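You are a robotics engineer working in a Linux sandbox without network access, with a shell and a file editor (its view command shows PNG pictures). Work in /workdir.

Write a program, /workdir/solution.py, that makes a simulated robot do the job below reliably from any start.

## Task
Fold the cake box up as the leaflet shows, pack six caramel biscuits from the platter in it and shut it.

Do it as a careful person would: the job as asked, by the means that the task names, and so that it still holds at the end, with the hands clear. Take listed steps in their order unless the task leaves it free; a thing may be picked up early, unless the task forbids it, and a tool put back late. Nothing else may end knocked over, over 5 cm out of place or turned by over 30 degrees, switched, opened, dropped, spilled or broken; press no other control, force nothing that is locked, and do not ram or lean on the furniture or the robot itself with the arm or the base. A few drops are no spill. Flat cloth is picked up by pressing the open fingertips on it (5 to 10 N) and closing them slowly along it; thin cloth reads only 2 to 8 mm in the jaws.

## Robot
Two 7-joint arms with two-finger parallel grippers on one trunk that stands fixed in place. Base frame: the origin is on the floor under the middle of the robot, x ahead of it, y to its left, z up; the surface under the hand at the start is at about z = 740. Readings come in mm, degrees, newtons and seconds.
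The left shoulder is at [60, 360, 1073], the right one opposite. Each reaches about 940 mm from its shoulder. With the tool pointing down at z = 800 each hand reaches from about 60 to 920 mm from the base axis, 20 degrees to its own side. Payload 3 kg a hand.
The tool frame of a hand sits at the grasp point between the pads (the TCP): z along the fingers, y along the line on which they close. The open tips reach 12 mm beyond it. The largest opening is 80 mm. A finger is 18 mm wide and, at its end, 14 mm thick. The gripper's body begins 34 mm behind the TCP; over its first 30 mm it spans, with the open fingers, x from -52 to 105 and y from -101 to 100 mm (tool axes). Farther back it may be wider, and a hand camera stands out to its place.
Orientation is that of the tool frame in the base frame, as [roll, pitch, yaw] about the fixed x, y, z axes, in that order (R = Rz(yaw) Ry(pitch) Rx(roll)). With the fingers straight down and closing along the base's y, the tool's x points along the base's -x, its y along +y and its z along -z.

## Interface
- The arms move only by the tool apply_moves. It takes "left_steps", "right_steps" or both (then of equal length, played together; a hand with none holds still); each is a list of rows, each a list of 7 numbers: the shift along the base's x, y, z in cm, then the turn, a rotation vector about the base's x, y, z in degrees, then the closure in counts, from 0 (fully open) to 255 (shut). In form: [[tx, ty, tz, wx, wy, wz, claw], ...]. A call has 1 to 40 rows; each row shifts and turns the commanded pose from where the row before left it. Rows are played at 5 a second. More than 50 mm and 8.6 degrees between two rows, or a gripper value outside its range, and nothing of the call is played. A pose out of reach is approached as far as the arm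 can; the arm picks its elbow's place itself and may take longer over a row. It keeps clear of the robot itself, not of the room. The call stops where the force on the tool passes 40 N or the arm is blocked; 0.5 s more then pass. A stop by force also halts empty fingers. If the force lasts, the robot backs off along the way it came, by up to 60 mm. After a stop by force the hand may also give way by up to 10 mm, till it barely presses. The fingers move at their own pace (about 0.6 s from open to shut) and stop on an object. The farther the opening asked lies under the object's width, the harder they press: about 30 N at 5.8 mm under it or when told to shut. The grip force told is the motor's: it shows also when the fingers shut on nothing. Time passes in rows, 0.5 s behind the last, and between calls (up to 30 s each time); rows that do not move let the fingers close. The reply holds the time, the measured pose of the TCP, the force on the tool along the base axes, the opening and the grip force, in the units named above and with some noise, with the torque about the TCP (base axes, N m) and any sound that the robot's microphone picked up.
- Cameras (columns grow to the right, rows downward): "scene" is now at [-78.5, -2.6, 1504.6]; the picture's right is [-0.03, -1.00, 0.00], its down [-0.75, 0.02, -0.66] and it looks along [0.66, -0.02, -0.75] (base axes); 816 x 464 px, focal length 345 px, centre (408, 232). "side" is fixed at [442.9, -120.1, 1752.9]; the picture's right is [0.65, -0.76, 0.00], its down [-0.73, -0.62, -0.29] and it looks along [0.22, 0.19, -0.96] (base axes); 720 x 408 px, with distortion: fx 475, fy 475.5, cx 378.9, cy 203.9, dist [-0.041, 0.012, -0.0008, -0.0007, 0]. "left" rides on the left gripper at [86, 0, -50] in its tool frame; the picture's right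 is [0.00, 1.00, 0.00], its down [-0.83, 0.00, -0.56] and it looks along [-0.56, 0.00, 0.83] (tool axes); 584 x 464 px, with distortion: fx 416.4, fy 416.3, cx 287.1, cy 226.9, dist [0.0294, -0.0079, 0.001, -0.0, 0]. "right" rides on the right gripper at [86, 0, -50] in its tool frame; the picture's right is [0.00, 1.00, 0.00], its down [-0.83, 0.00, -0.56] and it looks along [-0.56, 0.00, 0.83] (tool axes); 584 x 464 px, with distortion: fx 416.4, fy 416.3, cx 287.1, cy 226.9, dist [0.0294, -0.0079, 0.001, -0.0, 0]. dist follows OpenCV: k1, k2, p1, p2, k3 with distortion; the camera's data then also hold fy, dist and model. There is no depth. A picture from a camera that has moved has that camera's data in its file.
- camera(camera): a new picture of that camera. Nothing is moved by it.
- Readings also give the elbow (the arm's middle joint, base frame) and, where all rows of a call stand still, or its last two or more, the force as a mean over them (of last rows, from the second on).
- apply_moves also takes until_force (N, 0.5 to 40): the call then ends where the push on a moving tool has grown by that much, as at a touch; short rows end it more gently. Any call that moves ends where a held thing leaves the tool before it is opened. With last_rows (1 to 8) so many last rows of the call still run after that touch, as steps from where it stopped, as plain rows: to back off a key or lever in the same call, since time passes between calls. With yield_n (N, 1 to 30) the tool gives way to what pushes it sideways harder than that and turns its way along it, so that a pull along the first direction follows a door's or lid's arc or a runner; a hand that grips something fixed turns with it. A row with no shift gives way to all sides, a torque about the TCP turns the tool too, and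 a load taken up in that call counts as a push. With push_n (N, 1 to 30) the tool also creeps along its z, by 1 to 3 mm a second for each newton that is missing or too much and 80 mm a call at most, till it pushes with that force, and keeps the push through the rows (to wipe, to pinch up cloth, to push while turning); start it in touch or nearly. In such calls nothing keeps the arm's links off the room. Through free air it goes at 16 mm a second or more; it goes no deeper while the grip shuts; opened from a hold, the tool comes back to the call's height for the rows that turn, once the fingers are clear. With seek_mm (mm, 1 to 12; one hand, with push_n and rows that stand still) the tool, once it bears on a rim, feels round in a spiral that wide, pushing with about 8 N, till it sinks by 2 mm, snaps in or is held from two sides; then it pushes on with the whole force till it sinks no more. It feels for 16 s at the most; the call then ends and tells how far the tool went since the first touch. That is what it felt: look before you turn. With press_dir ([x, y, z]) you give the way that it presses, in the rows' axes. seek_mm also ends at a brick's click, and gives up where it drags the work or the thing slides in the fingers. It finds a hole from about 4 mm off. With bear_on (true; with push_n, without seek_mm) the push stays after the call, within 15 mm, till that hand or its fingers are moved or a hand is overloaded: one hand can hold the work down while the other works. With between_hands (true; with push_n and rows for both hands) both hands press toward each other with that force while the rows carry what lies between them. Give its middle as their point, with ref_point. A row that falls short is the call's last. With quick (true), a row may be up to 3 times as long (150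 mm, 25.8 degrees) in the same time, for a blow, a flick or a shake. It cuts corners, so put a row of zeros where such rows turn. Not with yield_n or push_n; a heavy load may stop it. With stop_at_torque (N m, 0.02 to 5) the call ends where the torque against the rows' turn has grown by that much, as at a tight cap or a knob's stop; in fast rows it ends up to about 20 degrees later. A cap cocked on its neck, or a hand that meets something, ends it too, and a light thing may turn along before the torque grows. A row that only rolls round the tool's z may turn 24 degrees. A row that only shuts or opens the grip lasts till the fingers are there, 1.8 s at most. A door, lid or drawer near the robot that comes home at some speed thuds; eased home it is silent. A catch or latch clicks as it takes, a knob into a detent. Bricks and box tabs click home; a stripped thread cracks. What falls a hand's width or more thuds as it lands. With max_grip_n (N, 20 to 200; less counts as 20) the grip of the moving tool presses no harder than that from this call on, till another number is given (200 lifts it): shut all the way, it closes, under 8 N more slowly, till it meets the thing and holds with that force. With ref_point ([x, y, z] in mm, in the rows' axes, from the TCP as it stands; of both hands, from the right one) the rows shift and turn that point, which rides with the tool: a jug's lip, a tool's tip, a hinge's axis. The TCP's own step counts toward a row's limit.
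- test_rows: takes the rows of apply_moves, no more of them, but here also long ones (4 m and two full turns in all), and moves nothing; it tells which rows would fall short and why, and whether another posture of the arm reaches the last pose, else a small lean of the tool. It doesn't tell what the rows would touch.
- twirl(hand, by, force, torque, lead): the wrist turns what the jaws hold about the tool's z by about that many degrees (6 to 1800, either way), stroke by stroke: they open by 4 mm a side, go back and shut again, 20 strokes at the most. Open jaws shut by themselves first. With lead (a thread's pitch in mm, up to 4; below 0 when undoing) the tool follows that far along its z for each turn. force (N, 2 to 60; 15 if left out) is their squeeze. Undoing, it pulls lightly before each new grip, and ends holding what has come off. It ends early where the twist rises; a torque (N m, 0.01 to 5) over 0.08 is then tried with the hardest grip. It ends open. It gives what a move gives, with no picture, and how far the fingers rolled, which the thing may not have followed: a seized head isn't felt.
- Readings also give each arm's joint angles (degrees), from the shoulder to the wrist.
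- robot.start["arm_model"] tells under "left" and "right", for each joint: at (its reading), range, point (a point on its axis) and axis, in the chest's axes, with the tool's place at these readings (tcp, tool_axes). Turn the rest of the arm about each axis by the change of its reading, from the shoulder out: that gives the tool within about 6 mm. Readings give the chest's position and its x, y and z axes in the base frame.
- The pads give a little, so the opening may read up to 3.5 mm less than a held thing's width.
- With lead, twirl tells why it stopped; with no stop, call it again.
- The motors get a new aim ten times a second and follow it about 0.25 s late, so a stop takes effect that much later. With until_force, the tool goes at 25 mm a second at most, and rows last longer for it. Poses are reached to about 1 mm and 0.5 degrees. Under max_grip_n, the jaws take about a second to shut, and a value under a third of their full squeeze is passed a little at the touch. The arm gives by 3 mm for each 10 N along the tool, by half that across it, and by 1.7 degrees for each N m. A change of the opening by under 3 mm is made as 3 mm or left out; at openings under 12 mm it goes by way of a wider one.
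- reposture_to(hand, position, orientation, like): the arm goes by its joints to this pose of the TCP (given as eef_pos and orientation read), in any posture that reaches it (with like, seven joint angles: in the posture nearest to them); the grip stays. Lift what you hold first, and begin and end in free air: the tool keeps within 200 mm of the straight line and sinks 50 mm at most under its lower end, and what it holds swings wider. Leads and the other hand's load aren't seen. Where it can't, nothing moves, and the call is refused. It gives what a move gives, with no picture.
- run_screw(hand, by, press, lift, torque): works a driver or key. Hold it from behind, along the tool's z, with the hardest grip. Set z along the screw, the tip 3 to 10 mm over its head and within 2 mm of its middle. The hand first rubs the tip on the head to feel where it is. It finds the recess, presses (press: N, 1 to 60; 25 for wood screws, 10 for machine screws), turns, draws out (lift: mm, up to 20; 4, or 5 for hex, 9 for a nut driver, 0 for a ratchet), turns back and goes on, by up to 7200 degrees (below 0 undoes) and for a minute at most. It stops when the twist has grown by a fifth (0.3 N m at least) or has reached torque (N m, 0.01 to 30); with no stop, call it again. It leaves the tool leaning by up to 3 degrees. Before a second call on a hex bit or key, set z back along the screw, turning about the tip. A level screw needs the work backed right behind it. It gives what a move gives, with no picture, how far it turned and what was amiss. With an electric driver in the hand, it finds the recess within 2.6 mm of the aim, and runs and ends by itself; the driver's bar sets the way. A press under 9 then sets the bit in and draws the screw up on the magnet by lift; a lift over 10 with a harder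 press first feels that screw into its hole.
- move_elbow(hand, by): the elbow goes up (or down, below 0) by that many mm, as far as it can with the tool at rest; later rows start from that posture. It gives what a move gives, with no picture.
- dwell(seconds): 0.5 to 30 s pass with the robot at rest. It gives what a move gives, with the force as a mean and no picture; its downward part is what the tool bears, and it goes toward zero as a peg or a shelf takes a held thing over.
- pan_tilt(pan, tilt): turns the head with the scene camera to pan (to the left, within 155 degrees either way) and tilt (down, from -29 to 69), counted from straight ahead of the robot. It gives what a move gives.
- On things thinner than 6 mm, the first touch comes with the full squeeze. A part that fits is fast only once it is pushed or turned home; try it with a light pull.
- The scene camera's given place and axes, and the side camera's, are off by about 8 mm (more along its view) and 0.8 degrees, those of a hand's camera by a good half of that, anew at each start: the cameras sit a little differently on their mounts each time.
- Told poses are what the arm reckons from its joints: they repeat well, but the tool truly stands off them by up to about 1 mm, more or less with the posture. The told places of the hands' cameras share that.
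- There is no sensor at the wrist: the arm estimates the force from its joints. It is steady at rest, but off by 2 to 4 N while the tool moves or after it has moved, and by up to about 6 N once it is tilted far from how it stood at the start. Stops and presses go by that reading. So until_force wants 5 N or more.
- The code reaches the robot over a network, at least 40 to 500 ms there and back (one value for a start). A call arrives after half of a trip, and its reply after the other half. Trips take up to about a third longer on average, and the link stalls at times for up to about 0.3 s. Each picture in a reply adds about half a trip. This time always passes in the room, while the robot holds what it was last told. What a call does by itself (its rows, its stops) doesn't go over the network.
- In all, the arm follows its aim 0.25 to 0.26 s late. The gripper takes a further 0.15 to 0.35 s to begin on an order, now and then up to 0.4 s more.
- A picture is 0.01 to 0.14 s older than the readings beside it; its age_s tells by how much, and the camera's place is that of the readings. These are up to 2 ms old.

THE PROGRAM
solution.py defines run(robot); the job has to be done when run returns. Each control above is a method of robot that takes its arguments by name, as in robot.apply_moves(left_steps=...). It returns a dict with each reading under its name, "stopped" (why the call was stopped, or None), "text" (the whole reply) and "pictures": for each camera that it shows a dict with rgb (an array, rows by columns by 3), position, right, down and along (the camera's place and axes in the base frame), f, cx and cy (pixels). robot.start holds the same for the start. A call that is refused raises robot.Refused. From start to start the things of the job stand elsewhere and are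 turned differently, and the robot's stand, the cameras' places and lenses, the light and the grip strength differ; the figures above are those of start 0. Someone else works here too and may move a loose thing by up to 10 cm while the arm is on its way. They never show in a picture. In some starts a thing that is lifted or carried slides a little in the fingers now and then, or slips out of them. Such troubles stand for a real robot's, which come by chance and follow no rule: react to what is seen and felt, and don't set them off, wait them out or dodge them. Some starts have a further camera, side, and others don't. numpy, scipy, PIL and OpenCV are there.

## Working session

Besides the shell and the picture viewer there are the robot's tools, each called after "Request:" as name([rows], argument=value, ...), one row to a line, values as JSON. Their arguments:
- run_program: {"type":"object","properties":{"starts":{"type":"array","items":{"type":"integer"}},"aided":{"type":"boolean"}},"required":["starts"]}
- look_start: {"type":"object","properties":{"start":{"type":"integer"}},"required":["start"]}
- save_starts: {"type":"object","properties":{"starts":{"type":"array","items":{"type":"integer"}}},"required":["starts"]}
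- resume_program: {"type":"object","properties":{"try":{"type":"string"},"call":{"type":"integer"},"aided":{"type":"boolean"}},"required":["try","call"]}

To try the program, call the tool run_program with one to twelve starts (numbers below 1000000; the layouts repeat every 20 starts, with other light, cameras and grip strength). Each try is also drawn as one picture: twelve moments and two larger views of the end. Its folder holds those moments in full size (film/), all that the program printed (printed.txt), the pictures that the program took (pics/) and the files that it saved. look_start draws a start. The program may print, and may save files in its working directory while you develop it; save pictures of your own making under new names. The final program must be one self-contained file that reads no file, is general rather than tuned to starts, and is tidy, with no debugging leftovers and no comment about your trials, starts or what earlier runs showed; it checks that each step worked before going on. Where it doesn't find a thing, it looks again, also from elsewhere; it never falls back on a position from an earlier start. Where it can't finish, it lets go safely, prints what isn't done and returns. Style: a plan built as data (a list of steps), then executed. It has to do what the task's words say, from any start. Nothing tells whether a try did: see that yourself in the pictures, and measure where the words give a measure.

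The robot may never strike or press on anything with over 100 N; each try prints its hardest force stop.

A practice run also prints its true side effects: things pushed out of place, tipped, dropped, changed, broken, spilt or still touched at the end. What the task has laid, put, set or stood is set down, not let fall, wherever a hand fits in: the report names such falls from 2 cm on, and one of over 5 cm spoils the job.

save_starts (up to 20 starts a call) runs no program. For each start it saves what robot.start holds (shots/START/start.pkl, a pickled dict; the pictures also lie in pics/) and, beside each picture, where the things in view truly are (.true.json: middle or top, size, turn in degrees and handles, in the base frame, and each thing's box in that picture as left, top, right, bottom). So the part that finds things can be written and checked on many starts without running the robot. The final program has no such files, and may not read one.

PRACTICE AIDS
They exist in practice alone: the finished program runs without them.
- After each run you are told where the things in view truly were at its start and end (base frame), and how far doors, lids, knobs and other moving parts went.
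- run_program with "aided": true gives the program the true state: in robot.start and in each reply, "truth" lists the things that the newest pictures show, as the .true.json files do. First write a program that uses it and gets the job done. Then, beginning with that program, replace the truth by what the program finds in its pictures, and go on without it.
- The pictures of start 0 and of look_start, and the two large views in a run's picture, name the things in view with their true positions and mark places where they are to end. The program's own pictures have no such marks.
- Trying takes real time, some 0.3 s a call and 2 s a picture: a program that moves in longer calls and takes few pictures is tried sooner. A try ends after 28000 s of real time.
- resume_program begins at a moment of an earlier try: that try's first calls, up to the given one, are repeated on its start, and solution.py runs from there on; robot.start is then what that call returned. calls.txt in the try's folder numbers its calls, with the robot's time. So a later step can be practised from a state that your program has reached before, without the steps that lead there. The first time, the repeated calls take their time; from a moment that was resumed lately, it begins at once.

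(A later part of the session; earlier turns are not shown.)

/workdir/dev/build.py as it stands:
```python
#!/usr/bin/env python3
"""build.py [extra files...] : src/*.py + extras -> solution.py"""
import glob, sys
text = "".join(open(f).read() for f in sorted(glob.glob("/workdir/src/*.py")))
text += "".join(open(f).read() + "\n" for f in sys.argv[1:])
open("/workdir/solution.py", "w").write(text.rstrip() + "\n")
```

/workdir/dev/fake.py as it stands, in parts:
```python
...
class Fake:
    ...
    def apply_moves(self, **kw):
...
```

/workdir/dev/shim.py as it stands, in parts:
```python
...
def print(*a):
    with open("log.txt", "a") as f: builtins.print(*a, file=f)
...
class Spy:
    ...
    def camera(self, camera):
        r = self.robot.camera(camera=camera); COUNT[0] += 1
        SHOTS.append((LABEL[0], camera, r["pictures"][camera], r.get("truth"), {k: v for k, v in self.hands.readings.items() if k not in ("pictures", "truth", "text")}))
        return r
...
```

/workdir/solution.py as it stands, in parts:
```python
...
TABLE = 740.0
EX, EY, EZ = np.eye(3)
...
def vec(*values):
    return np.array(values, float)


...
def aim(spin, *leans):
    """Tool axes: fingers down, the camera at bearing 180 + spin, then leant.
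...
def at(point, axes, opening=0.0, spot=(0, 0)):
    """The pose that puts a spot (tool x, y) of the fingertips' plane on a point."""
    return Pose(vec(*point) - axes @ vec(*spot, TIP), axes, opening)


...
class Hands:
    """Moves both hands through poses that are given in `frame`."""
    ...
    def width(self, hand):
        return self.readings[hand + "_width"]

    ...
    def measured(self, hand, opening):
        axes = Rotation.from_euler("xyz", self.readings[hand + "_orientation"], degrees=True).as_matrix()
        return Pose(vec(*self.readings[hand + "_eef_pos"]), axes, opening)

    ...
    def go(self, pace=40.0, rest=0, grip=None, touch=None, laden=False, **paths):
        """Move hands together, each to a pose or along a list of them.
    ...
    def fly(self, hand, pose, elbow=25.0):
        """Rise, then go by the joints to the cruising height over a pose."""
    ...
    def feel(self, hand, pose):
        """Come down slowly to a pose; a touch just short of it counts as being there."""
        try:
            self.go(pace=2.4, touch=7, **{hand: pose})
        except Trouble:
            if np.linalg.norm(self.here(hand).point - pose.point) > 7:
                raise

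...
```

Request:
run_program(starts=[309,320,323,326,328,310], aided=true)

```text
start 309: the program ran to its end; ended at 376 s after 222 calls; force stops 2, the hardest at 43 N; side effects: caramel cake broken; caramel cake broken; caramel cake broken; caramel cake broken; picture: runs/108_start309/film.png
truly, at the start (base frame, mm): cake box middle [569.0, 201.0, 741.0], turned 7.0 degrees; caramel biscuit middle [669.0, -121.0, 758.0], turned 108.0 degrees; cake box inside top [569.0, 203.0, 743.0], turned 7.0 degrees; caramel biscuit middle [516.0, -40.0, 758.0], turned -92.0 degrees; caramel biscuit middle [672.0, -45.0, 758.0], turned 68.0 degrees; caramel biscuit middle [591.0, -118.0, 758.0], turned 28.0 degrees; caramel biscuit middle [594.0, -43.0, 758.0], turned -12.0 degrees; caramel biscuit middle [513.0, -116.0, 758.0], turned -52.0 degrees; cake box right side middle [683.0, 215.0, 741.0], turned to 0.0 degrees (shut 90.0, open 0.0); cake box front wall middle [584.0, 83.0, 741.0], turned to -0.0 degrees (shut 90.0, open 0.0); cake box back wall middle [555.0, 319.0, 741.0], turned to -0.0 degrees (shut 90.0, open 0.0); cake box right front ear middle [697.0, 96.0, 741.0], turned to -0.0 degrees (shut 90.0, open 0.0); cake box wall top middle [588.0, 55.0, 741.0], turned to -0.0 degrees (shut 90.0, open 0.0); cake box left side middle [456.0, 187.0, 741.0], turned to 0.0 degrees (shut 90.0, open 0.0); cake box right back ear middle [668.0, 333.0, 741.0], turned to 0.0 degrees (shut 90.0, open 0.0); cake box inner wall middle [591.0, 28.0, 741.0], turned to 0.0 degrees (shut 90.0, open 0.0)
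truly, at the end (base frame, mm): cake box middle [569.0, 201.0, 741.0], turned 7.0 degrees; caramel biscuit middle [514.0, -115.0, 758.0], turned -53.0 degrees; cake box inside top [569.0, 203.0, 743.0], turned 7.0 degrees; caramel biscuit middle [592.0, -117.0, 758.0], turned 28.0 degrees; caramel biscuit middle [596.0, -43.0, 758.0], turned -12.0 degrees; caramel biscuit middle [9349.0, -5552.0, -59990.0], turned -92.0 degrees; caramel biscuit middle [9348.0, -9552.0, -59990.0], turned 69.0 degrees; caramel biscuit middle [9348.0, -10552.0, -59990.0], turned 108.0 degrees; platter middle [595.0, -81.0, 744.0], turned -92.0 degrees; cake box inner wall middle [591.0, 28.0, 741.0], turned to 0.0 degrees (shut 90.0, open 0.0); cake box wall top middle [588.0, 55.0, 741.0], turned to -0.0 degrees (shut 90.0, open 0.0); cake box left front ear middle [471.0, 67.0, 741.0], turned to -0.0 degrees (shut 90.0, open 0.0); cake box front wall middle [584.0, 83.0, 741.0], turned to -0.0 degrees (shut 90.0, open 0.0); cake box right side middle [683.0, 215.0, 741.0], turned to 0.0 degrees (shut 90.0, open 0.0); cake box back wall middle [555.0, 319.0, 741.0], turned to -0.0 degrees (shut 90.0, open 0.0); cake box right front ear middle [697.0, 96.0, 741.0], turned to -0.0 degrees (shut 90.0, open 0.0)
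truly, parts that move: cake box right side turns from 90 (shut) to 0 (open) degrees: 0 at the start, 0 to 0 on the way, 0 at the end; cake box front wall turns from 90 (shut) to 0 (open) degrees: -0 at the start, -0 to -0 on the way, -0 at the end; cake box back wall turns from 90 (shut) to 0 (open) degrees: -0 at the start, -0 to -0 on the way, -0 at the end; cake box right front ear turns from 90 (shut) to 0 (open) degrees: -0 at the start, -0 to -0 on the way, -0 at the end; cake box wall top turns from 90 (shut) to 0 (open) degrees: -0 at the start, -0 to -0 on the way, -0 at the end; cake box left side turns from 90 (shut) to 0 (open) degrees: 0 at the start, 0 to 0 on the way, 0 at the end; cake box right back ear turns from 90 (shut) to 0 (open) degrees: 0 at the start, 0 to 0 on the way, 0 at the end; cake box inner wall turns from 90 (shut) to 0 (open) degrees: 0 at the start, 0 to 0 on the way, 0 at the end

start 320: the program ran to its end; ended at 269 s after 174 calls; force stops 2, the hardest at 40 N; side effects: caramel cake broken; caramel cake broken; bit~1/6 is still touched; picture: runs/108_start320/film.png
truly, at the start (base frame, mm): cake box middle [527.0, 110.0, 741.0], turned -3.0 degrees; caramel biscuit middle [764.0, -233.0, 758.0], turned 82.0 degrees; cake box inside top [527.0, 112.0, 743.0], turned -3.0 degrees; caramel biscuit middle [775.0, -158.0, 758.0], turned 122.0 degrees; caramel biscuit middle [687.0, -222.0, 758.0], turned 162.0 degrees; caramel biscuit middle [698.0, -147.0, 758.0], turned -158.0 degrees; caramel biscuit middle [610.0, -211.0, 758.0], turned -118.0 degrees; caramel biscuit middle [621.0, -136.0, 758.0], turned -78.0 degrees; cake box right back ear middle [648.0, 222.0, 741.0], turned to 0.0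 degrees (shut 90.0, open 0.0); cake box back wall middle [534.0, 229.0, 741.0], turned to -0.0 degrees (shut 90.0, open 0.0); cake box right side middle [641.0, 103.0, 741.0], turned to 0.0 degrees (shut 90.0, open 0.0); cake box right lid wing middle [645.0, 340.0, 741.0], turned to 0.0 degrees (shut 90.0, open 0.0); cake box lid middle [541.0, 343.0, 741.0], turned to 0.0 degrees (shut 90.0, open 0.0); cake box inner wall middle [516.0, -64.0, 741.0], turned to 0.0 degrees (shut 90.0, open 0.0); cake box left back ear middle [420.0, 236.0, 741.0], turned to 0.0 degrees (shut 90.0, open 0.0); platter middle [693.0, -185.0, 744.0], turned 82.0 degrees
truly, at the end (base frame, mm): cake box middle [527.0, 110.0, 741.0], turned -3.0 degrees; caramel biscuit middle [9350.0, -6650.0, -59990.0], turned 117.0 degrees; cake box inside top [527.0, 112.0, 743.0], turned -3.0 degrees; caramel biscuit middle [687.0, -222.0, 758.0], turned 162.0 degrees; caramel biscuit middle [698.0, -147.0, 758.0], turned -158.0 degrees; caramel biscuit middle [610.0, -211.0, 758.0], turned -118.0 degrees; caramel biscuit middle [621.0, -136.0, 758.0], turned -78.0 degrees; caramel biscuit middle [9350.0, -5650.0, -59990.0], turned 82.0 degrees; platter middle [693.0, -185.0, 744.0], turned 82.0 degrees; cake box right front ear middle [633.0, -17.0, 741.0], turned to -0.0 degrees (shut 90.0, open 0.0); cake box inner wall middle [516.0, -64.0, 741.0], turned to 0.0 degrees (shut 90.0, open 0.0); cake box wall top middle [518.0, -37.0, 741.0], turned to -0.0 degrees (shut 90.0, open 0.0); cake box front wall middle [519.0, -9.0, 741.0], turned to -0.0 degrees (shut 90.0, open 0.0); cake box right back ear middle [648.0, 222.0, 741.0], turned to 0.0 degrees (shut 90.0, open 0.0); cake box right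 side middle [641.0, 103.0, 741.0], turned to 0.0 degrees (shut 90.0, open 0.0); cake box back wall middle [534.0, 229.0, 741.0], turned to -0.0 degrees (shut 90.0, open 0.0)
truly, parts that move: cake box right back ear turns from 90 (shut) to 0 (open) degrees: 0 at the start, 0 to 0 on the way, 0 at the end; cake box back wall turns from 90 (shut) to 0 (open) degrees: -0 at the start, -0 to -0 on the way, -0 at the end; cake box right side turns from 90 (shut) to 0 (open) degrees: 0 at the start, 0 to 0 on the way, 0 at the end; cake box right lid wing turns from 90 (shut) to 0 (open) degrees: 0 at the start, 0 to 0 on the way, 0 at the end; cake box lid turns from 90 (shut) to 0 (open) degrees: 0 at the start, 0 to 0 on the way, 0 at the end; cake box inner wall turns from 90 (shut) to 0 (open) degrees: 0 at the start, 0 to 0 on the way, 0 at the end; cake box left back ear turns from 90 (shut) to 0 (open) degrees: 0 at the start, 0 to 0 on the way, 0 at the end; cake box right front ear turns from 90 (shut) to 0 (open) degrees: -0 at the start, -0 to -0 on the way, -0 at the end

start 323: the program ran to its end; ended at 632 s after 341 calls; force stops 1, the hardest at 57 N; side effects: caramel cake broken; caramel cake broken; picture: runs/108_start323/film.png
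truly, at the start (base frame, mm): cake box middle [619.0, 153.0, 741.0], turned 12.0 degrees; caramel biscuit middle [577.0, -248.0, 758.0], turned 140.0 degrees; cake box inside top [618.0, 155.0, 743.0], turned 12.0 degrees; caramel biscuit middle [550.0, -175.0, 758.0], turned -140.0 degrees; caramel biscuit middle [479.0, -201.0, 758.0], turned 180.0 degrees; caramel biscuit middle [603.0, -322.0, 758.0], turned 60.0 degrees; caramel biscuit middle [505.0, -274.0, 758.0], turned 100.0 degrees; caramel biscuit middle [531.0, -348.0, 758.0], turned 20.0 degrees; platter middle [541.0, -261.0, 744.0], turned 20.0 degrees; cake box front wall middle [643.0, 36.0, 741.0], turned to -0.0 degrees (shut 90.0, open 0.0); cake box wall top middle [648.0, 9.0, 741.0], turned to -0.0 degrees (shut 90.0, open 0.0); cake box right side middle [731.0, 176.0, 741.0], turned to 0.0 degrees (shut 90.0, open 0.0); cake box left side middle [507.0, 130.0, 741.0], turned to 0.0 degrees (shut 90.0, open 0.0); cake box inner wall middle [654.0, -18.0, 741.0], turned to 0.0 degrees (shut 90.0, open 0.0); cake box right front ear middle [755.0, 58.0, 741.0], turned to -0.0 degrees (shut 90.0, open 0.0); cake box left front ear middle [531.0, 12.0, 741.0], turned to -0.0 degrees (shut 90.0, open 0.0)
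truly, at the end (base frame, mm): cake box middle [619.0, 153.0, 741.0], turned 12.0 degrees; caramel biscuit middle [532.0, -347.0, 758.0], turned 20.0 degrees; cake box inside top [618.0, 155.0, 743.0], turned 12.0 degrees; caramel biscuit middle [481.0, -201.0, 758.0], turned 180.0 degrees; caramel biscuit middle [604.0, -322.0, 758.0], turned 60.0 degrees; caramel biscuit middle [505.0, -274.0, 758.0], turned 100.0 degrees; caramel biscuit middle [9348.0, -8652.0, -59990.0], turned 140.0 degrees; caramel biscuit middle [9348.0, -10652.0, -59990.0], turned -140.0 degrees; platter middle [541.0, -261.0, 744.0], turned 20.0 degrees; red t-shirt middle [776.0, -407.0, 772.0], its own corners (two of the hem, then the upper outer ends) [[758.0, -416.0, 761.0], [779.0, -422.0, 741.0], [795.0, -347.0, 741.0], [800.0, -512.0, 747.0]], the middle of its top edge [838.0, -411.0, 741.0], 19% lying open; cake box front wall middle [643.0, 36.0, 741.0], turned to -0.0 degrees (shut 90.0, open 0.0); cake box wall top middle [648.0, 9.0, 741.0], turned to -0.0 degrees (shut 90.0, open 0.0); cake box right side middle [731.0, 176.0, 741.0], turned to 0.0 degrees (shut 90.0, open 0.0); cake box left side middle [507.0, 130.0, 741.0], turned to 0.0 degrees (shut 90.0, open 0.0); cake box inner wall middle [654.0, -18.0, 741.0], turned to 0.0 degrees (shut 90.0, open 0.0); cake box right front ear middle [755.0, 58.0, 741.0], turned to -0.0 degrees (shut 90.0, open 0.0)
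truly, parts that move: cake box front wall turns from 90 (shut) to 0 (open) degrees: -0 at the start, -0 to -0 on the way, -0 at the end; cake box wall top turns from 90 (shut) to 0 (open) degrees: -0 at the start, -0 to -0 on the way, -0 at the end; cake box right side turns from 90 (shut) to 0 (open) degrees: 0 at the start, 0 to 0 on the way, 0 at the end; cake box left side turns from 90 (shut) to 0 (open) degrees: 0 at the start, 0 to 0 on the way, 0 at the end; cake box inner wall turns from 90 (shut) to 0 (open) degrees: 0 at the start, 0 to 0 on the way, 0 at the end; cake box right front ear turns from 90 (shut) to 0 (open) degrees: -0 at the start, -0 to -0 on the way, -0 at the end; cake box left front ear turns from 90 (shut) to 0 (open) degrees: -0 at the start, -0 to -0 on the way, -0 at the end

start 326: the program ran to its end; ended at 640 s after 410 calls; force stops 0; side effects: caramel cake broken; picture: runs/108_start326/film.png
truly, at the start (base frame, mm): cake box middle [574.0, 10.0, 741.0], turned -28.0 degrees; caramel biscuit middle [700.0, -247.0, 758.0], turned -150.0 degrees; cake box inside top [574.0, 11.0, 743.0], turned -28.0 degrees; caramel biscuit middle [777.0, -324.0, 758.0], turned 90.0 degrees; caramel biscuit middle [622.0, -247.0, 758.0], turned -70.0 degrees; caramel biscuit middle [621.0, -323.0, 758.0], turned -110.0 degrees; caramel biscuit middle [778.0, -248.0, 758.0], turned 130.0 degrees; caramel biscuit middle [699.0, -323.0, 758.0], turned 170.0 degrees; cake box left side middle [473.0, 64.0, 741.0], turned to 0.0 degrees (shut 90.0, open 0.0); cake box left front ear middle [416.0, -43.0, 741.0], turned to -0.0 degrees (shut 90.0, open 0.0); cake box left back ear middle [529.0, 168.0, 741.0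], turned to 0.0 degrees (shut 90.0, open 0.0); cake box front wall middle [517.0, -95.0, 741.0], turned to -0.0 degrees (shut 90.0, open 0.0); cake box back wall middle [630.0, 115.0, 741.0], turned to -0.0 degrees (shut 90.0, open 0.0); cake box wall top middle [504.0, -120.0, 741.0], turned to -0.0 degrees (shut 90.0, open 0.0); cake box inner wall middle [491.0, -144.0, 741.0], turned to 0.0 degrees (shut 90.0, open 0.0); cake box right side middle [674.0, -44.0, 741.0], turned to 0.0 degrees (shut 90.0, open 0.0)
truly, at the end (base frame, mm): cake box middle [574.0, 10.0, 741.0], turned -28.0 degrees; caramel biscuit middle [777.0, -324.0, 758.0], turned 90.0 degrees; cake box inside top [574.0, 11.0, 743.0], turned -28.0 degrees; caramel biscuit middle [623.0, -247.0, 758.0], turned -70.0 degrees; caramel biscuit middle [622.0, -323.0, 758.0], turned -110.0 degrees; caramel biscuit middle [779.0, -248.0, 758.0], turned 129.0 degrees; caramel biscuit middle [699.0, -323.0, 758.0], turned 172.0 degrees; caramel biscuit middle [9350.0, -8750.0, -59990.0], turned -151.0 degrees; platter middle [700.0, -285.0, 744.0], turned 90.0 degrees; cake box right front ear middle [617.0, -150.0, 741.0], turned to -0.0 degrees (shut 90.0, open 0.0); red t-shirt middle [776.0, -507.0, 772.0], its own corners (two of the hem, then the upper outer ends) [[758.0, -516.0, 761.0], [779.0, -522.0, 741.0], [795.0, -447.0, 741.0], [800.0, -612.0, 747.0]], the middle of its top edge [838.0, -511.0, 741.0], 19% lying open; cake box left side middle [473.0, 64.0, 741.0], turned to 0.0 degrees (shut 90.0, open 0.0); cake box inner wall middle [491.0, -144.0, 741.0], turned to 0.0 degrees (shut 90.0, open 0.0); cake box left front ear middle [416.0, -43.0, 741.0], turned to -0.0 degrees (shut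 90.0, open 0.0); cake box left back ear middle [529.0, 168.0, 741.0], turned to 0.0 degrees (shut 90.0, open 0.0); cake box right side middle [674.0, -44.0, 741.0], turned to 0.0 degrees (shut 90.0, open 0.0)
truly, parts that move: cake box left side turns from 90 (shut) to 0 (open) degrees: 0 at the start, 0 to 0 on the way, 0 at the end; cake box left front ear turns from 90 (shut) to 0 (open) degrees: -0 at the start, -0 to -0 on the way, -0 at the end; cake box left back ear turns from 90 (shut) to 0 (open) degrees: 0 at the start, 0 to 0 on the way, 0 at the end; cake box front wall turns from 90 (shut) to 0 (open) degrees: -0 at the start, -0 to -0 on the way, -0 at the end; cake box back wall turns from 90 (shut) to 0 (open) degrees: -0 at the start, -0 to -0 on the way, -0 at the end; cake box wall top turns from 90 (shut) to 0 (open) degrees: -0 at the start, -0 to -0 on the way, -0 at the end; cake box inner wall turns from 90 (shut) to 0 (open) degrees: 0 at the start, 0 to 0 on the way, 0 at the end; cake box right side turns from 90 (shut) to 0 (open) degrees: 0 at the start, 0 to 0 on the way, 0 at the end

start 328: the program ran to its end; ended at 649 s after 410 calls; force stops 0; side effects: caramel cake broken; picture: runs/108_start328/film.png
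truly, at the start (base frame, mm): cake box middle [544.0, 237.0, 741.0], turned -3.0 degrees; caramel biscuit middle [475.0, -65.0, 758.0], turned -110.0 degrees; cake box inside top [544.0, 238.0, 743.0], turned -3.0 degrees; caramel biscuit middle [619.0, -161.0, 758.0], turned 10.0 degrees; caramel biscuit middle [580.0, -94.0, 758.0], turned -70.0 degrees; caramel biscuit middle [541.0, -27.0, 758.0], turned -150.0 degrees; caramel biscuit middle [514.0, -132.0, 758.0], turned -30.0 degrees; caramel biscuit middle [553.0, -200.0, 758.0], turned 50.0 degrees; cake box left side middle [430.0, 242.0, 741.0], turned to 0.0 degrees (shut 90.0, open 0.0); cake box front wall middle [539.0, 118.0, 741.0], turned to -0.0 degrees (shut 90.0, open 0.0); platter middle [547.0, -113.0, 744.0], turned -150.0 degrees; cake box left front ear middle [425.0, 122.0, 741.0], turned to -0.0 degrees (shut 90.0, open 0.0); cake box wall top middle [537.0, 90.0, 741.0], turned to -0.0 degrees (shut 90.0, open 0.0); cake box inner wall middle [536.0, 62.0, 741.0], turned to 0.0 degrees (shut 90.0, open 0.0); cake box back wall middle [549.0, 356.0, 741.0], turned to -0.0 degrees (shut 90.0, open 0.0); cake box right side middle [658.0, 232.0, 741.0], turned to 0.0 degrees (shut 90.0, open 0.0)
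truly, at the end (base frame, mm): cake box middle [544.0, 237.0, 741.0], turned -3.0 degrees; caramel biscuit middle [541.0, -26.0, 758.0], turned -151.0 degrees; cake box inside top [544.0, 238.0, 743.0], turned -3.0 degrees; caramel biscuit middle [619.0, -161.0, 758.0], turned 10.0 degrees; caramel biscuit middle [579.0, -94.0, 758.0], turned -70.0 degrees; caramel biscuit middle [514.0, -132.0, 758.0], turned -30.0 degrees; caramel biscuit middle [552.0, -199.0, 758.0], turned 50.0 degrees; caramel biscuit middle [9349.0, -6552.0, -59990.0], turned -110.0 degrees; platter middle [547.0, -113.0, 744.0], turned -150.0 degrees; red t-shirt middle [776.0, -307.0, 772.0], its own corners (two of the hem, then the upper outer ends) [[758.0, -316.0, 761.0], [779.0, -322.0, 741.0], [795.0, -247.0, 741.0], [800.0, -412.0, 747.0]], the middle of its top edge [838.0, -311.0, 741.0], 19% lying open; cake box inner wall middle [536.0, 62.0, 741.0], turned to 0.0 degrees (shut 90.0, open 0.0); cake box wall top middle [537.0, 90.0, 741.0], turned to -0.0 degrees (shut 90.0, open 0.0); cake box front wall middle [539.0, 118.0, 741.0], turned to -0.0 degrees (shut 90.0, open 0.0); cake box right front ear middle [652.0, 111.0, 741.0], turned to -0.0 degrees (shut 90.0, open 0.0); cake box left side middle [430.0, 242.0, 741.0], turned to 0.0 degrees (shut 90.0, open 0.0); cake box left front ear middle [425.0, 122.0, 741.0], turned to -0.0 degrees (shut 90.0, open 0.0)
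truly, parts that move: cake box left side turns from 90 (shut) to 0 (open) degrees: 0 at the start, 0 to 0 on the way, 0 at the end; cake box front wall turns from 90 (shut) to 0 (open) degrees: -0 at the start, -0 to -0 on the way, -0 at the end; cake box left front ear turns from 90 (shut) to 0 (open) degrees: -0 at the start, -0 to -0 on the way, -0 at the end; cake box wall top turns from 90 (shut) to 0 (open) degrees: -0 at the start, -0 to -0 on the way, -0 at the end; cake box inner wall turns from 90 (shut) to 0 (open) degrees: 0 at the start, 0 to 0 on the way, 0 at the end; cake box back wall turns from 90 (shut) to 0 (open) degrees: -0 at the start, -0 to -0 on the way, -0 at the end; cake box right side turns from 90 (shut) to 0 (open) degrees: 0 at the start, 0 to 0 on the way, 0 at the end; cake box right front ear turns from 90 (shut) to 0 (open) degrees: -0 at the start, -0 to -0 on the way, -0 at the end

start 310: the program ran to its end; ended at 594 s after 336 calls; force stops 2, the hardest at 66 N; side effects: caramel cake broken; caramel cake broken; picture: runs/108_start310/film.png
truly, at the start (base frame, mm): cake box middle [550.0, 149.0, 741.0], turned -21.0 degrees; caramel biscuit middle [594.0, -170.0, 758.0], turned -7.0 degrees; cake box inside top [550.0, 151.0, 743.0], turned -21.0 degrees; caramel biscuit middle [676.0, -241.0, 758.0], turned 113.0 degrees; caramel biscuit middle [598.0, -245.0, 758.0], turned 33.0 degrees; caramel biscuit middle [520.0, -250.0, 758.0], turned -47.0 degrees; caramel biscuit middle [672.0, -165.0, 758.0], turned 73.0 degrees; caramel biscuit middle [516.0, -174.0, 758.0], turned -87.0 degrees; cake box right side middle [656.0, 109.0, 741.0], turned to 0.0 degrees (shut 90.0, open 0.0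); platter middle [596.0, -207.0, 744.0], turned -87.0 degrees; cake box front wall middle [507.0, 38.0, 741.0], turned to -0.0 degrees (shut 90.0, open 0.0); cake box right front ear middle [613.0, -4.0, 741.0], turned to -0.0 degrees (shut 90.0, open 0.0); cake box wall top middle [497.0, 12.0, 741.0], turned to -0.0 degrees (shut 90.0, open 0.0); cake box back wall middle [592.0, 261.0, 741.0], turned to -0.0 degrees (shut 90.0, open 0.0); cake box right back ear middle [698.0, 220.0, 741.0], turned to 0.0 degrees (shut 90.0, open 0.0); cake box left side middle [443.0, 190.0, 741.0], turned to 0.0 degrees (shut 90.0, open 0.0)
truly, at the end (base frame, mm): cake box middle [550.0, 149.0, 741.0], turned -21.0 degrees; caramel biscuit middle [515.0, -174.0, 758.0], turned -87.0 degrees; cake box inside top [550.0, 151.0, 743.0], turned -21.0 degrees; caramel biscuit middle [598.0, -246.0, 758.0], turned 33.0 degrees; caramel biscuit middle [519.0, -249.0, 758.0], turned -47.0 degrees; caramel biscuit middle [671.0, -165.0, 758.0], turned 77.0 degrees; caramel biscuit middle [9348.0, -7652.0, -59990.0], turned -7.0 degrees; caramel biscuit middle [9348.0, -10652.0, -59990.0], turned 113.0 degrees; platter middle [596.0, -208.0, 744.0], turned -87.0 degrees; cake box inner wall middle [488.0, -14.0, 741.0], turned to 0.0 degrees (shut 90.0, open 0.0); cake box wall top middle [497.0, 12.0, 741.0], turned to -0.0 degrees (shut 90.0, open 0.0); cake box right front ear middle [613.0, -4.0, 741.0], turned to -0.0 degrees (shut 90.0, open 0.0); cake box front wall middle [507.0, 38.0, 741.0], turned to -0.0 degrees (shut 90.0, open 0.0); cake box left front ear middle [400.0, 77.0, 741.0], turned to -0.0 degrees (shut 90.0, open 0.0); cake box right side middle [656.0,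 109.0, 741.0], turned to 0.0 degrees (shut 90.0, open 0.0); cake box back wall middle [592.0, 261.0, 741.0], turned to -0.0 degrees (shut 90.0, open 0.0)
truly, parts that move: cake box right side turns from 90 (shut) to 0 (open) degrees: 0 at the start, 0 to 0 on the way, 0 at the end; cake box front wall turns from 90 (shut) to 0 (open) degrees: -0 at the start, -0 to -0 on the way, -0 at the end; cake box right front ear turns from 90 (shut) to 0 (open) degrees: -0 at the start, -0 to -0 on the way, -0 at the end; cake box wall top turns from 90 (shut) to 0 (open) degrees: -0 at the start, -0 to -0 on the way, -0 at the end; cake box back wall turns from 90 (shut) to 0 (open) degrees: -0 at the start, -0 to -0 on the way, -0 at the end; cake box right back ear turns from 90 (shut) to 0 (open) degrees: 0 at the start, 0 to 0 on the way, 0 at the end; cake box left side turns from 90 (shut) to 0 (open) degrees: 0 at the start, 0 to 0 on the way, 0 at the end; cake box inner wall turns from 90 (shut) to 0 (open) degrees: 0 at the start, 0 to 0 on the way, 0 at the end
```

```bash
cd /workdir; for d in runs/108_*; do echo "## $d"; cut -c1-330 $d/log.txt; done
```

```text
## runs/108_start309
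biscuits 6
same 48>44 g20 | 44.6/6.8 44.5/3.6 44.6/4.4 44.6/3.8 44.6/4.2 44.8/4.3 44.6/4.8 44.8/4.0 44.8/4.1 44.8/4.0 44.5/11.4>3.9 44.8/3.9 44.8/4.2 47.9/0.0>4.1 44.8/4.1 44.5/0.0!CRASH
sep 48>44 g20 | 34.4/0.0!CRASH
sep 48>43.25 g20 | 43.7/0.0!CRASH
sep 48>42.6 g20 | 44.3/11.6 44.3/15.1 44.3/11.4 44.3/15.2 44.3/11.8 44.3/15.1 44.3/11.6 44.3/15.4 44.3/15.0 44.3/11.3 44.3/15.3 44.3/15.0 44.3/15.0 44.3/14.1 44.3/15.1 44.3/14.9 44.3/14.4 44.3/15.1 44.3/15.0 44.3/15.2 44.3/14.8 44.3/14.8 44.3/14.9 44.3/15.3 44.3/14.7
sep 48>44 g200 | 43.3/37.2!CRASH
sep 48>43.25 g200 | 44.3/9.2 44.3/5.1 44.3/8.0 44.3/8.5 44.3/5.3 44.3/8.6 44.3/8.5 44.3/8.9 44.3/8.3 44.3/8.7 44.3/8.1 44.3/9.1 44.3/8.4 44.3/8.7 44.3/5.2 44.3/5.0 44.3/5.0 44.3/8.2 44.3/8.4 44.3/7.8 44.3/5.0 44.3/5.4 44.3/8.6 44.3/5.2 44.3/8.4
## runs/108_start310
biscuits 6
same 48>44 g20 | 44.2/0.3!CRASH
sep 48>44 g20 | 42.2/4.2>0.1!CRASH
sep 48>43.25 g20 | 44.5/6.6 44.2/7.1 44.2/7.1 44.2/6.9 44.2/7.6 44.2/7.4 44.2/7.0 44.2/7.1 44.2/6.7 44.2/7.0 44.2/7.4 44.2/7.1 44.2/7.3 44.2/7.3 44.2/7.7 44.2/7.2 44.2/7.6 44.2/7.1 44.2/6.6 44.2/7.0 44.2/7.0 44.2/7.3 44.2/6.9 44.2/7.4 44.2/6.7
sep 48>42.6 g20 | 43.9/6.7 43.9/10.1 43.9/8.9 43.9/9.4 43.9/9.8 43.9/10.2 43.9/9.2 43.9/9.4 43.9/9.4 43.9/9.0 43.9/9.5 43.9/9.9 43.9/9.8 43.9/9.4 43.9/9.7 43.9/9.6 43.9/9.9 43.9/10.0 43.9/9.8 43.9/9.4 43.9/9.7 43.9/9.2 43.9/9.3 43.9/9.6 43.9/9.1
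sep 48>44 g200 | 44.5/1.7 44.5/0.4 44.5/0.5 44.2/0.3 44.2/0.1 44.2/0.1 44.2/0.0 44.2/0.0 44.2/0.0 44.2/0.1 44.2/0.1 44.2/0.0 44.2/0.0 44.2/0.1 44.2/0.1 44.2/0.0 44.2/0.1 44.2/0.0 44.2/0.1 44.2/0.0 44.2/0.0 44.2/0.0 44.2/0.0 44.2/0.0 44.2/0.0
sep 48>43.25 g200 | 44.5/9.7 44.5/9.7 44.5/9.4 44.5/9.4 44.5/9.5 44.5/10.0 44.5/9.5 44.5/9.2 44.5/9.6 44.5/10.2 44.5/9.6 44.5/9.5 44.5/9.6 44.5/9.2 44.5/9.7 44.5/9.5 44.5/9.6 44.5/9.2 44.5/9.6 44.5/9.9 44.5/9.8 44.5/9.7 44.5/9.7 44.5/9.5 44.5/9.4
## runs/108_start320
biscuits 6
same 48>44 g20 | 44.8/3.2 43.7/0.1!CRASH
sep 48>44 g20 | 43.7/0.0 43.7/0.1 43.7/0.0 43.7/0.0 43.7/0.1 43.7/0.0 43.7/0.2 43.7/0.0 43.7/0.1 43.7/0.1 43.7/0.1 43.7/0.0 43.7/0.0 43.7/0.0 43.7/0.0 43.7/0.0 43.7/0.0 43.7/0.1 43.7/0.2 43.7/0.1 43.7/0.0 43.7/0.0 43.7/0.0 43.7/0.1 43.7/0.1
sep 48>43.25 g20 | 44.0/3.0 44.4/3.7 44.4/3.6 44.4/3.4 44.4/2.9 44.4/3.0 44.4/3.2 44.4/3.3 44.4/2.8 44.4/3.2 44.4/3.0 44.4/2.9 44.4/3.4 44.4/3.3 44.4/2.8 44.4/2.5 44.4/3.1 44.4/3.1 44.4/2.5 44.4/3.0 44.4/3.5 44.4/3.6 44.4/3.6 44.4/2.8 44.4/3.3
Traceback (most recent call last):
  File "solution.py", line 1555, in run
    hands.go(pace=10, right=at(b - 5 * EZ, aim(spin), 56))
    ~~~~~~~~^^^^^^^^^^^^^^^^^^^^^^^^^^^^^^^^^^^^^^^^^^^^^^
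  File "solution.py", line 293, in go
    self.call("apply_moves", **options,
    ~~~~~~~~~^^^^^^^^^^^^^^^^^^^^^^^^^^
  File "solution.py", line 257, in call
    self.give_up_aims(HANDS, f"a move was stopped: {self.readings['stopped']}")
    ~~~~~~~~~~~~~~~~~^^^^^^^^^^^^^^^^^^^^^^^^^^^^^^^^^^^^^^^^^^^^^^^^^^^^^^^^^^
  File "solution.py", line 262, in give_up_aims
    raise Trouble(why)
<run_path>.Trouble: a move was stopped: stopped in row 5 (right hand): the force on the tool passed its limit at 40 N (the readings are from after the stop); the commanded pose is now the measured one

## runs/108_start323
biscuits 6
same 48>44 g20 | 44.5/1.3 45.8/0.5!CRASH
sep 48>44 g20 | 44.4/2.4 34.3/0.2!CRASH
sep 48>43.25 g20 | 44.6/3.3 44.5/5.5 44.5/5.3 44.5/5.0 44.5/5.2 44.5/4.8 44.5/5.4 44.5/4.7 44.5/5.7 44.5/5.8 44.5/5.3 44.5/5.7 44.5/5.7 44.5/6.0 44.5/5.8 44.5/5.3 44.5/5.9 44.5/5.6 44.5/5.3 44.5/5.8 44.5/5.4 44.5/5.3 44.5/5.4 44.5/5.3 44.5/5.4
sep 48>42.6 g20 | 43.8/3.2 43.7/5.5 43.7/5.5 43.7/5.4 43.7/5.3 43.7/5.4 43.7/5.3 43.7/5.3 43.7/5.5 43.7/5.7 43.7/5.4 43.7/5.5 43.7/5.5 43.7/5.8 43.7/4.6 43.7/5.2 43.7/5.0 43.7/5.2 43.7/5.6 43.7/5.3 43.7/5.1 43.7/5.3 43.7/5.3 43.7/5.2 43.7/5.5
sep 48>44 g200 | 44.6/2.1 44.5/2.4 44.5/2.4 44.5/2.8 44.5/2.7 44.5/3.1 44.5/2.4 44.5/2.6 44.5/2.8 44.5/2.9 44.5/3.1 44.5/2.6 44.5/3.1 44.5/2.8 44.5/2.6 44.5/2.5 44.5/2.5 44.5/1.8 44.5/2.9 44.5/2.4 44.5/2.9 44.5/2.7 44.5/2.3 44.5/2.3 44.5/2.5
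sep 48>43.25 g200 | 44.7/5.5 44.7/5.7 44.7/5.4 44.7/5.8 44.7/5.7 44.7/5.4 44.7/5.3 44.7/5.3 44.7/4.6 44.7/5.0 44.7/5.0 44.7/5.3 44.7/4.9 44.7/5.0 44.7/4.8 44.7/4.7 44.7/5.7 44.7/5.7 44.7/5.2 44.7/5.7 44.7/6.1 44.7/5.2 44.7/5.1 44.7/5.2 44.7/5.2
## runs/108_start326
biscuits 6
same 48>44 g20 | 44.9/2.0 43.5/0.0!CRASH
sep 48>44 g20 | 44.5/2.8 44.5/2.6 44.5/2.8 44.5/2.8 44.5/2.9 44.5/3.1 44.5/2.5 44.5/2.5 44.5/2.9 44.5/2.2 44.5/2.7 44.5/2.9 44.5/2.8 44.5/2.5 44.5/2.5 44.5/3.0 44.5/2.8 44.5/2.2 44.5/2.7 44.5/2.5 44.5/2.6 44.5/3.3 44.5/2.3 44.5/2.6 44.5/2.3
sep 48>43.25 g20 | 44.9/3.3 44.5/4.7 44.5/5.1 44.5/5.8 44.5/5.2 44.5/5.5 44.5/5.5 44.5/5.5 44.5/5.1 44.5/5.3 44.5/5.5 44.5/5.3 44.5/6.3 44.5/5.5 44.5/5.3 44.5/5.6 44.5/6.1 44.5/6.1 44.5/5.9 44.5/6.0 44.5/5.9 44.5/5.8 44.5/5.3 44.5/5.9 44.5/5.4
sep 48>42.6 g20 | 43.9/2.9 43.9/3.1 43.9/2.8 43.9/5.4 43.9/3.1 43.9/5.5 43.9/2.7 43.9/5.5 43.9/3.2 43.9/2.9 43.9/2.3 43.9/3.5 43.9/3.2 43.9/2.8 43.9/3.0 43.9/3.1 43.9/2.8 43.9/3.1 43.9/2.7 43.9/3.0 43.9/2.9 43.9/3.1 43.9/2.9 43.9/3.1 43.9/3.3
sep 48>44 g200 | 44.5/2.4 44.5/2.7 44.5/3.0 44.5/2.7 44.5/2.6 44.5/2.8 44.5/3.2 44.5/2.6 44.5/2.5 44.5/1.8 44.5/2.7 44.5/2.6 44.5/2.2 44.5/3.3 44.5/2.3 44.5/2.6 44.5/3.0 44.5/2.9 44.5/2.5 44.5/2.5 44.5/1.9 44.5/3.0 44.5/2.4 44.5/2.6 44.5/2.8
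sep 48>43.25 g200 | 44.2/3.1 44.2/3.1 44.2/3.2 44.2/2.5 44.2/2.5 44.2/2.4 44.2/2.7 44.2/2.6 44.2/3.3 44.2/2.7 44.2/2.6 44.2/2.8 44.2/2.5 44.2/3.2 44.2/2.1 44.2/1.8 43.9/2.2 43.9/2.8 43.9/2.7 43.9/2.8 43.9/3.0 43.9/2.7 43.9/2.8 43.9/3.1 43.9/2.6
## runs/108_start328
biscuits 6
same 48>44 g20 | 44.4/1.1 34.3/0.0!CRASH
sep 48>44 g20 | 44.9/2.8 44.9/3.0 44.9/3.1 44.9/3.6 44.9/3.2 44.9/3.2 44.9/3.6 44.9/2.9 44.9/3.1 44.9/2.5 44.9/2.7 44.9/3.0 44.9/2.9 44.9/2.9 44.9/3.2 44.9/3.1 44.9/3.2 44.9/3.5 44.9/3.5 44.9/3.4 44.9/4.4 44.9/3.4 44.9/3.0 44.9/3.5 44.9/3.8
sep 48>43.25 g20 | 44.6/4.2 44.6/6.4 44.6/6.9 44.6/6.5 44.6/6.6 44.6/6.7 44.6/6.5 44.6/7.1 44.6/6.5 44.6/6.7 44.6/6.4 44.6/6.5 44.6/7.1 44.6/7.2 44.6/6.9 44.6/6.6 44.6/6.5 44.6/6.9 44.6/6.8 44.6/6.7 44.6/6.9 44.6/6.9 44.6/7.2 44.6/6.0 44.6/6.3
sep 48>42.6 g20 | 44.4/8.6 44.4/6.6 44.4/6.4 44.4/6.5 44.4/5.8 44.4/6.5 44.4/6.5 44.4/6.1 44.4/6.8 44.4/6.5 44.4/6.2 44.4/6.5 44.4/6.5 44.4/7.0 44.4/6.4 44.4/5.8 44.4/6.6 44.4/6.4 44.4/5.9 44.4/6.5 44.4/6.5 44.4/6.3 44.4/6.5 44.4/6.3 44.4/6.7
sep 48>44 g200 | 44.4/0.0 44.4/0.1 44.4/0.1 44.4/0.0 44.4/0.0 44.4/0.2 44.4/0.0 44.4/0.0 44.4/0.0 44.4/0.0 44.4/0.1 44.4/0.1 44.4/0.2 44.4/0.2 44.4/0.1 44.4/0.0 44.4/0.0 44.4/0.0 44.4/0.0 44.4/0.0 44.4/0.0 44.4/0.2 44.4/0.0 44.4/0.1 44.4/0.1
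sep 48>43.25 g200 | 43.9/1.7 43.7/3.4 43.7/3.4 43.7/3.5 43.7/2.6 43.7/3.0 43.7/2.6 43.7/3.4 43.7/2.7 43.7/3.2 43.7/3.2 43.7/3.0 43.7/2.6 43.7/2.7 43.7/3.0 43.7/3.4 43.7/2.8 43.7/3.4 43.7/3.3 43.7/3.4 43.7/2.8 43.7/3.5 43.7/3.8 43.7/3.0 43.7/2.9
```

```bash
cd /workdir; for d in runs/107_*; do echo -n "$d  R: "; grep -oE "R\[[^]]*\] F\[[^]]*\] w[0-9]\.[0-9] g[0-9.]+" $d/log.txt | grep -oE "w[0-9.]+ g[0-9.]+" | awk '{g=substr($2,2)+0; if(g>12) printf "%s/%s ", $1, $2}' | cut -c1-150; echo -n "      L: "; grep -oE "L\[[^]]*\] F\[[^]]*\] w[0-9]\.[0-9] g[0-9.]+" $d/log.txt | grep -oE "w[0-9.]+ g[0-9.]+" | awk '{g=substr($2,2)+0; if(g>12) printf "%s/%s ", $1, $2}' | cut -c1-100; echo; done | grep -v '^$'; sed -n 1,12p runs/107_start309/log.txt | cut -c1-150;  grep -m8 "w0\.[0-9] g" runs/107_start309/log.txt | cut -c1-200
```

```text
runs/107_start309  R: w0.0/g30.1 w0.0/g29.6 w0.0/g30.2 w0.0/g29.9 w0.0/g29.3 w0.0/g29.9 w0.0/g29.8 w0.0/g28.8 w0.0/g28.9 w0.0/g28.7 w0.0/g28.9 w0.0/g28.9 w0.0/g28.5 w0.0/g2
      L: w0.0/g31.8 w0.0/g31.8 w0.0/g32.0 w0.0/g32.2 w0.0/g31.7 w0.0/g31.8 w0.0/g31.8 w0.0/g30.4 w0.0/g29.6 w
runs/107_start310  R: w0.0/g26.1 w0.0/g26.6 w0.0/g26.7 w0.0/g26.1 w0.0/g26.3 w0.0/g26.1 w0.0/g26.7 w0.0/g27.0 w0.0/g26.3 w0.0/g26.8 w0.0/g26.1 w0.0/g26.8 w0.0/g26.2 w0.0/g2
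      L: w0.0/g24.4 w0.0/g23.5 w0.0/g24.4 w0.0/g24.2 w0.0/g24.4 w0.0/g24.2 w0.0/g24.1 w0.0/g26.8 w0.0/g26.7 w
runs/107_start320  R: w0.0/g24.2 w0.0/g24.3 w0.0/g24.2 w0.0/g24.4 w0.0/g24.0 w0.0/g24.1 w0.0/g23.8 w0.0/g24.4 w0.0/g24.5 w0.0/g24.3 w0.0/g24.2 w0.0/g24.6 w0.0/g24.2 w0.0/g2
      L: w0.0/g24.8 w0.0/g23.8 w0.0/g24.0 w0.0/g24.0 w0.0/g24.1 w0.0/g24.1 w0.0/g24.0 w0.0/g24.1 w0.0/g24.6 w
runs/107_start321  R: w0.0/g21.5 w0.0/g21.3 w0.0/g21.2 w0.0/g21.6 w0.0/g21.2 w0.0/g21.8 w0.0/g21.1 w0.0/g23.8 w0.0/g23.2 w0.0/g23.9 w0.0/g23.3 w0.0/g23.3 w0.0/g23.4 w0.0/g2
      L: w0.0/g22.7 w0.0/g23.3 w0.0/g23.5 w0.0/g23.8 w0.0/g23.5 w0.0/g23.6 w0.0/g23.3 w0.0/g23.2 w0.0/g23.0 w
runs/107_start322  R: w0.0/g23.2 w0.0/g23.5 w0.0/g23.3 w0.0/g23.5 w0.0/g23.8 w0.0/g23.9 w0.0/g23.5 w0.0/g26.2 w0.0/g26.4 w0.0/g26.7 w0.0/g26.3 w0.0/g26.3 w0.0/g26.8 w0.0/g2
      L: w0.0/g26.4 w0.0/g26.3 w0.0/g26.8 w0.0/g26.5 w0.0/g26.6 w0.0/g26.5 w0.0/g26.4 w0.0/g26.4 w0.0/g26.0 w
runs/107_start323  R: w0.0/g19.3 w0.0/g19.0 w0.0/g19.3 w0.0/g18.7 w0.0/g18.7 w0.0/g18.6 w0.0/g19.3 w0.0/g19.8 w0.0/g19.7 w0.0/g19.7 w0.0/g19.7 w0.0/g19.2 w0.0/g19.3 w0.0/g1
      L: w0.0/g20.3 w0.0/g20.9 w0.0/g20.6 w0.0/g20.4 w0.0/g20.4 w0.0/g20.4 w0.0/g20.5 w0.0/g20.5 w0.0/g20.9 w
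runs/107_start324  R: w0.0/g33.7 w0.0/g33.3 w0.0/g33.3 w0.0/g33.3 w0.0/g33.3 w0.0/g33.2 w0.0/g33.1 w0.0/g33.2 w0.0/g33.4 w0.0/g33.6 w0.0/g32.7 w0.0/g33.0 w0.0/g33.9 w0.0/g3
      L: w0.0/g33.6 w0.0/g33.2 w0.0/g33.4 w0.0/g33.9 w0.0/g33.0 w0.0/g33.8 w0.0/g32.9 w0.0/g33.0 w0.0/g33.8 w
runs/107_start325  R: w0.0/g20.0 w0.0/g20.0 w0.0/g20.1 w0.0/g20.4 w0.0/g20.5 w0.0/g20.1 w0.0/g20.4 w0.0/g15.4 w0.0/g15.5 w0.0/g15.5 w0.0/g16.5 w0.0/g15.6 w0.0/g16.1 w0.0/g1
      L: w0.0/g22.6 w0.0/g22.8 w0.0/g22.5 w0.0/g22.9 w0.0/g22.8 w0.0/g23.3 w0.0/g22.3 w0.0/g21.1 w0.0/g20.3 w
runs/107_start326  R: w0.0/g21.2 w0.0/g20.9 w0.0/g21.3 w0.0/g20.8 w0.0/g21.0 w0.0/g21.3 w0.0/g20.8 w0.0/g20.9 w0.0/g19.0 w0.0/g19.0 w0.0/g19.2 w0.0/g19.1 w0.0/g18.8 w0.0/g1
      L: w0.0/g18.8 w0.0/g19.3 w0.0/g19.6 w0.0/g19.0 w0.0/g19.2 w0.0/g18.7 w0.0/g19.1 w0.0/g19.3 w0.0/g20.8 w
runs/107_start327  R: w0.0/g16.5 w0.0/g15.8 w0.0/g16.1 w0.0/g16.3 w0.0/g16.3 w0.0/g15.9 w0.0/g16.3 w0.0/g15.9 w0.0/g16.7 w0.0/g16.5 w0.0/g16.9 w0.0/g16.7 w0.0/g16.8 w0.0/g1
      L: w0.0/g16.7 w0.0/g16.8 w0.0/g17.0 w0.0/g16.5 w0.0/g16.7 w0.0/g16.0 w0.0/g16.3 w0.0/g16.0 w0.0/g15.9 w
runs/107_start328  R: w0.0/g22.6 w0.0/g23.2 w0.0/g23.3 w0.0/g23.1 w0.0/g22.6 w0.0/g23.0 w0.0/g22.7 w0.0/g24.1 w0.0/g23.7 w0.0/g24.2 w0.0/g23.7 w0.0/g23.7 w0.0/g24.2 w0.0/g2
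      L: w0.0/g24.7 w0.0/g25.1 w0.0/g25.3 w0.0/g24.9 w0.0/g24.4 w0.0/g24.6 w0.0/g25.1 w0.0/g24.6 w0.0/g25.4 w
runs/107_start331  R: w0.0/g17.1 w0.0/g17.0 w0.0/g16.8 w0.0/g17.0 w0.0/g17.3 w0.0/g17.2 w0.0/g17.2 w0.0/g13.8 w0.0/g13.2 w0.0/g13.0 w0.0/g13.6 w0.0/g13.8 w0.0/g13.1 w0.0/g1
      L: w0.0/g16.7 w0.0/g17.3 w0.0/g17.0 w0.0/g17.0 w0.0/g17.4 w0.0/g17.3 w0.0/g17.4 w0.0/g17.6 w0.0/g17.0 w
== loosen the far side (real 0 s)
 v c1 [5] repos R[ 449.4 -460.2  248.4] F[0. 0. 0.] w80.0 g0.1 
 v c2 [10] repos L[449.7 539.7 247.9] F[-2.  0. -1.] w80.0 g0.1 
 v c4 [12] repos L[-128.5  264.9  217.9] F[ 1.  2. -1.] w80.0 g0.0 
 v c5 [17] repos R[-166.8  -83.   217.5] F[-0.  0.  0.] w80.0 g0.1 
 v c8 [21] repos R[ -22.2 -144.3  207.6] F[0. 0. 0.] w80.0 g0.1 
 v c9 [24] repos L[ 22.5 263.6 208.3] F[-0.  0. -1.] w80.0 g0.2 
 calibrate c11 [24] #0 [569.1 201.8   7.5] err[0. 1. 1.] 0.98   
   table [403.9   0.    0.4] {'left': [-0.89, -4.8, 0.29, -0.24, 0.45, -0.62], 'right': [-3.1, -4.27, 1.73, -0.7, 0.53, -0.29], 'scene': [6.34, 3.18, 
 v c12 [28] repos L[  0.1 249.3 153.8] F[-0.  3. -1.] w80.0 g0.1 
 v c13 [31] apply L[  0.1 249.5 153.7] F[-0.  3. -2.] w0.0 g31.8 
 v c14 [32] repos R[   0.3 -179.1  153.3] F[0. 0. 1.] w80.0 g0.1 
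 v c13 [31] apply L[  0.1 249.5 153.7] F[-0.  3. -2.] w0.0 g31.8 
 v c15 [34] apply R[   0.2 -178.9  153.4] F[0. 0. 1.] w0.0 g30.1 
 v c18 [36] apply L[  0.1 250.5  13.4] F[-1.  2. -1.] w0.0 g31.8 R[  -0.9 -178.8   13.8] F[1. 0. 2.] w0.0 g29.6 
 v c19 [38] apply L[ -0.6 251.    5.4] F[-1.  3. 13.] w0.0 g32.0 R[  -0.8 -179.5    5.1] F[-2. -2.  7.] w0.0 g30.2 
 v c20 [42] apply L[-72.2 300.8   5.2] F[ 4. -1. 14.] w0.0 g32.2 R[-129.6 -124.2    5.2] F[ 2. -2.  7.] w0.0 g29.9 
 v c21 [44] apply L[ -2.  250.9 100.9] F[ 0.  2. -2.] w0.0 g31.7 R[  -2.1 -179.3  100.8] F[ 0.  0. -0.] w0.0 g29.3 
 v c22 [45] apply R[  -1.3 -180.   153.3] F[-0.  0. -0.] w0.0 g29.9 
 v c23 [46] repos R[   0.8 -145.1  208.4] F[0. 0. 1.] w0.0 g29.8 
```

```bash
cd /workdir; cat > dev/g2.py <<'E'
import builtins, traceback
def log(*a):
    with open("log.txt", "a") as f: builtins.print(*a, file=f)
def raw(robot, rows, **k):
    r = robot.apply_moves(right_steps=[[0.0] * 6 + [255 * (1 - o / 80)] for o in rows], **k)
    return r, r["right_width"], r["right_gripper_force"], "crash" in r["text"]
def run(robot):
  try:
    rng = np.random.default_rng(int(abs(robot.start["right_eef_pos"][0]) * 10))
    hands = Hands(robot)
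    things = robot.camera(camera="scene")["truth"]
    B = np.array([t["centre"] + [t["yaw"]] for t in things if "biscuit" in t["name"]]) - [0, 0, TABLE, 0]
    log("shut", raw(robot, [0] * 6)[2])
    for x in (43.0, 42.75, 42.5, 42.25, 43.25):
        log("free", x, raw(robot, [56] * 4, max_grip_n=20)[1], raw(robot, [x] * 4)[1])
    hands.readings = raw(robot, [56] * 3)[0]; hands.aims["right"] = hands.measured("right", 56)
    for i, (*b, yaw) in enumerate(B):
      b = vec(*b)
      try:
        hands.fly("right", at(b, aim(0), 56))
        hands.go(right=at(b + 40 * EZ, aim(0), 56))
        hands.feel("right", at(b - 5 * EZ, aim(0), 56))
        for n in range(22):
            spin = n * 7
            hands.go(rest=1, right=at(b - 5 * EZ + vec(*rng.uniform(-1.2, 1.2, 2), 0), aim(spin), 56))
            x, w0 = rng.uniform(42.2, 43.3), hands.width("right")
            r, w, g, c = raw(robot, [x] * 4, max_grip_n=20)
            r2, w2, g2, c2 = raw(robot, [x] * 4)
            log("T", i, n, f"{(spin - yaw) % 180:.0f} {w0:.1f} {x:.2f} {w:.1f} {g:.1f} {w2:.1f} {g2:.1f}", int(c or c2))
            hands.readings = raw(robot, [56] * 3)[0]
            if c or c2:
                hands.aims["right"] = hands.measured("right", 56); break
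      except Trouble as t: log("trouble", t)
  except Exception: log(traceback.format_exc())
E
python3 dev/build.py dev/g2.py; python3 -m py_compile solution.py
```

```text
(no output)
```

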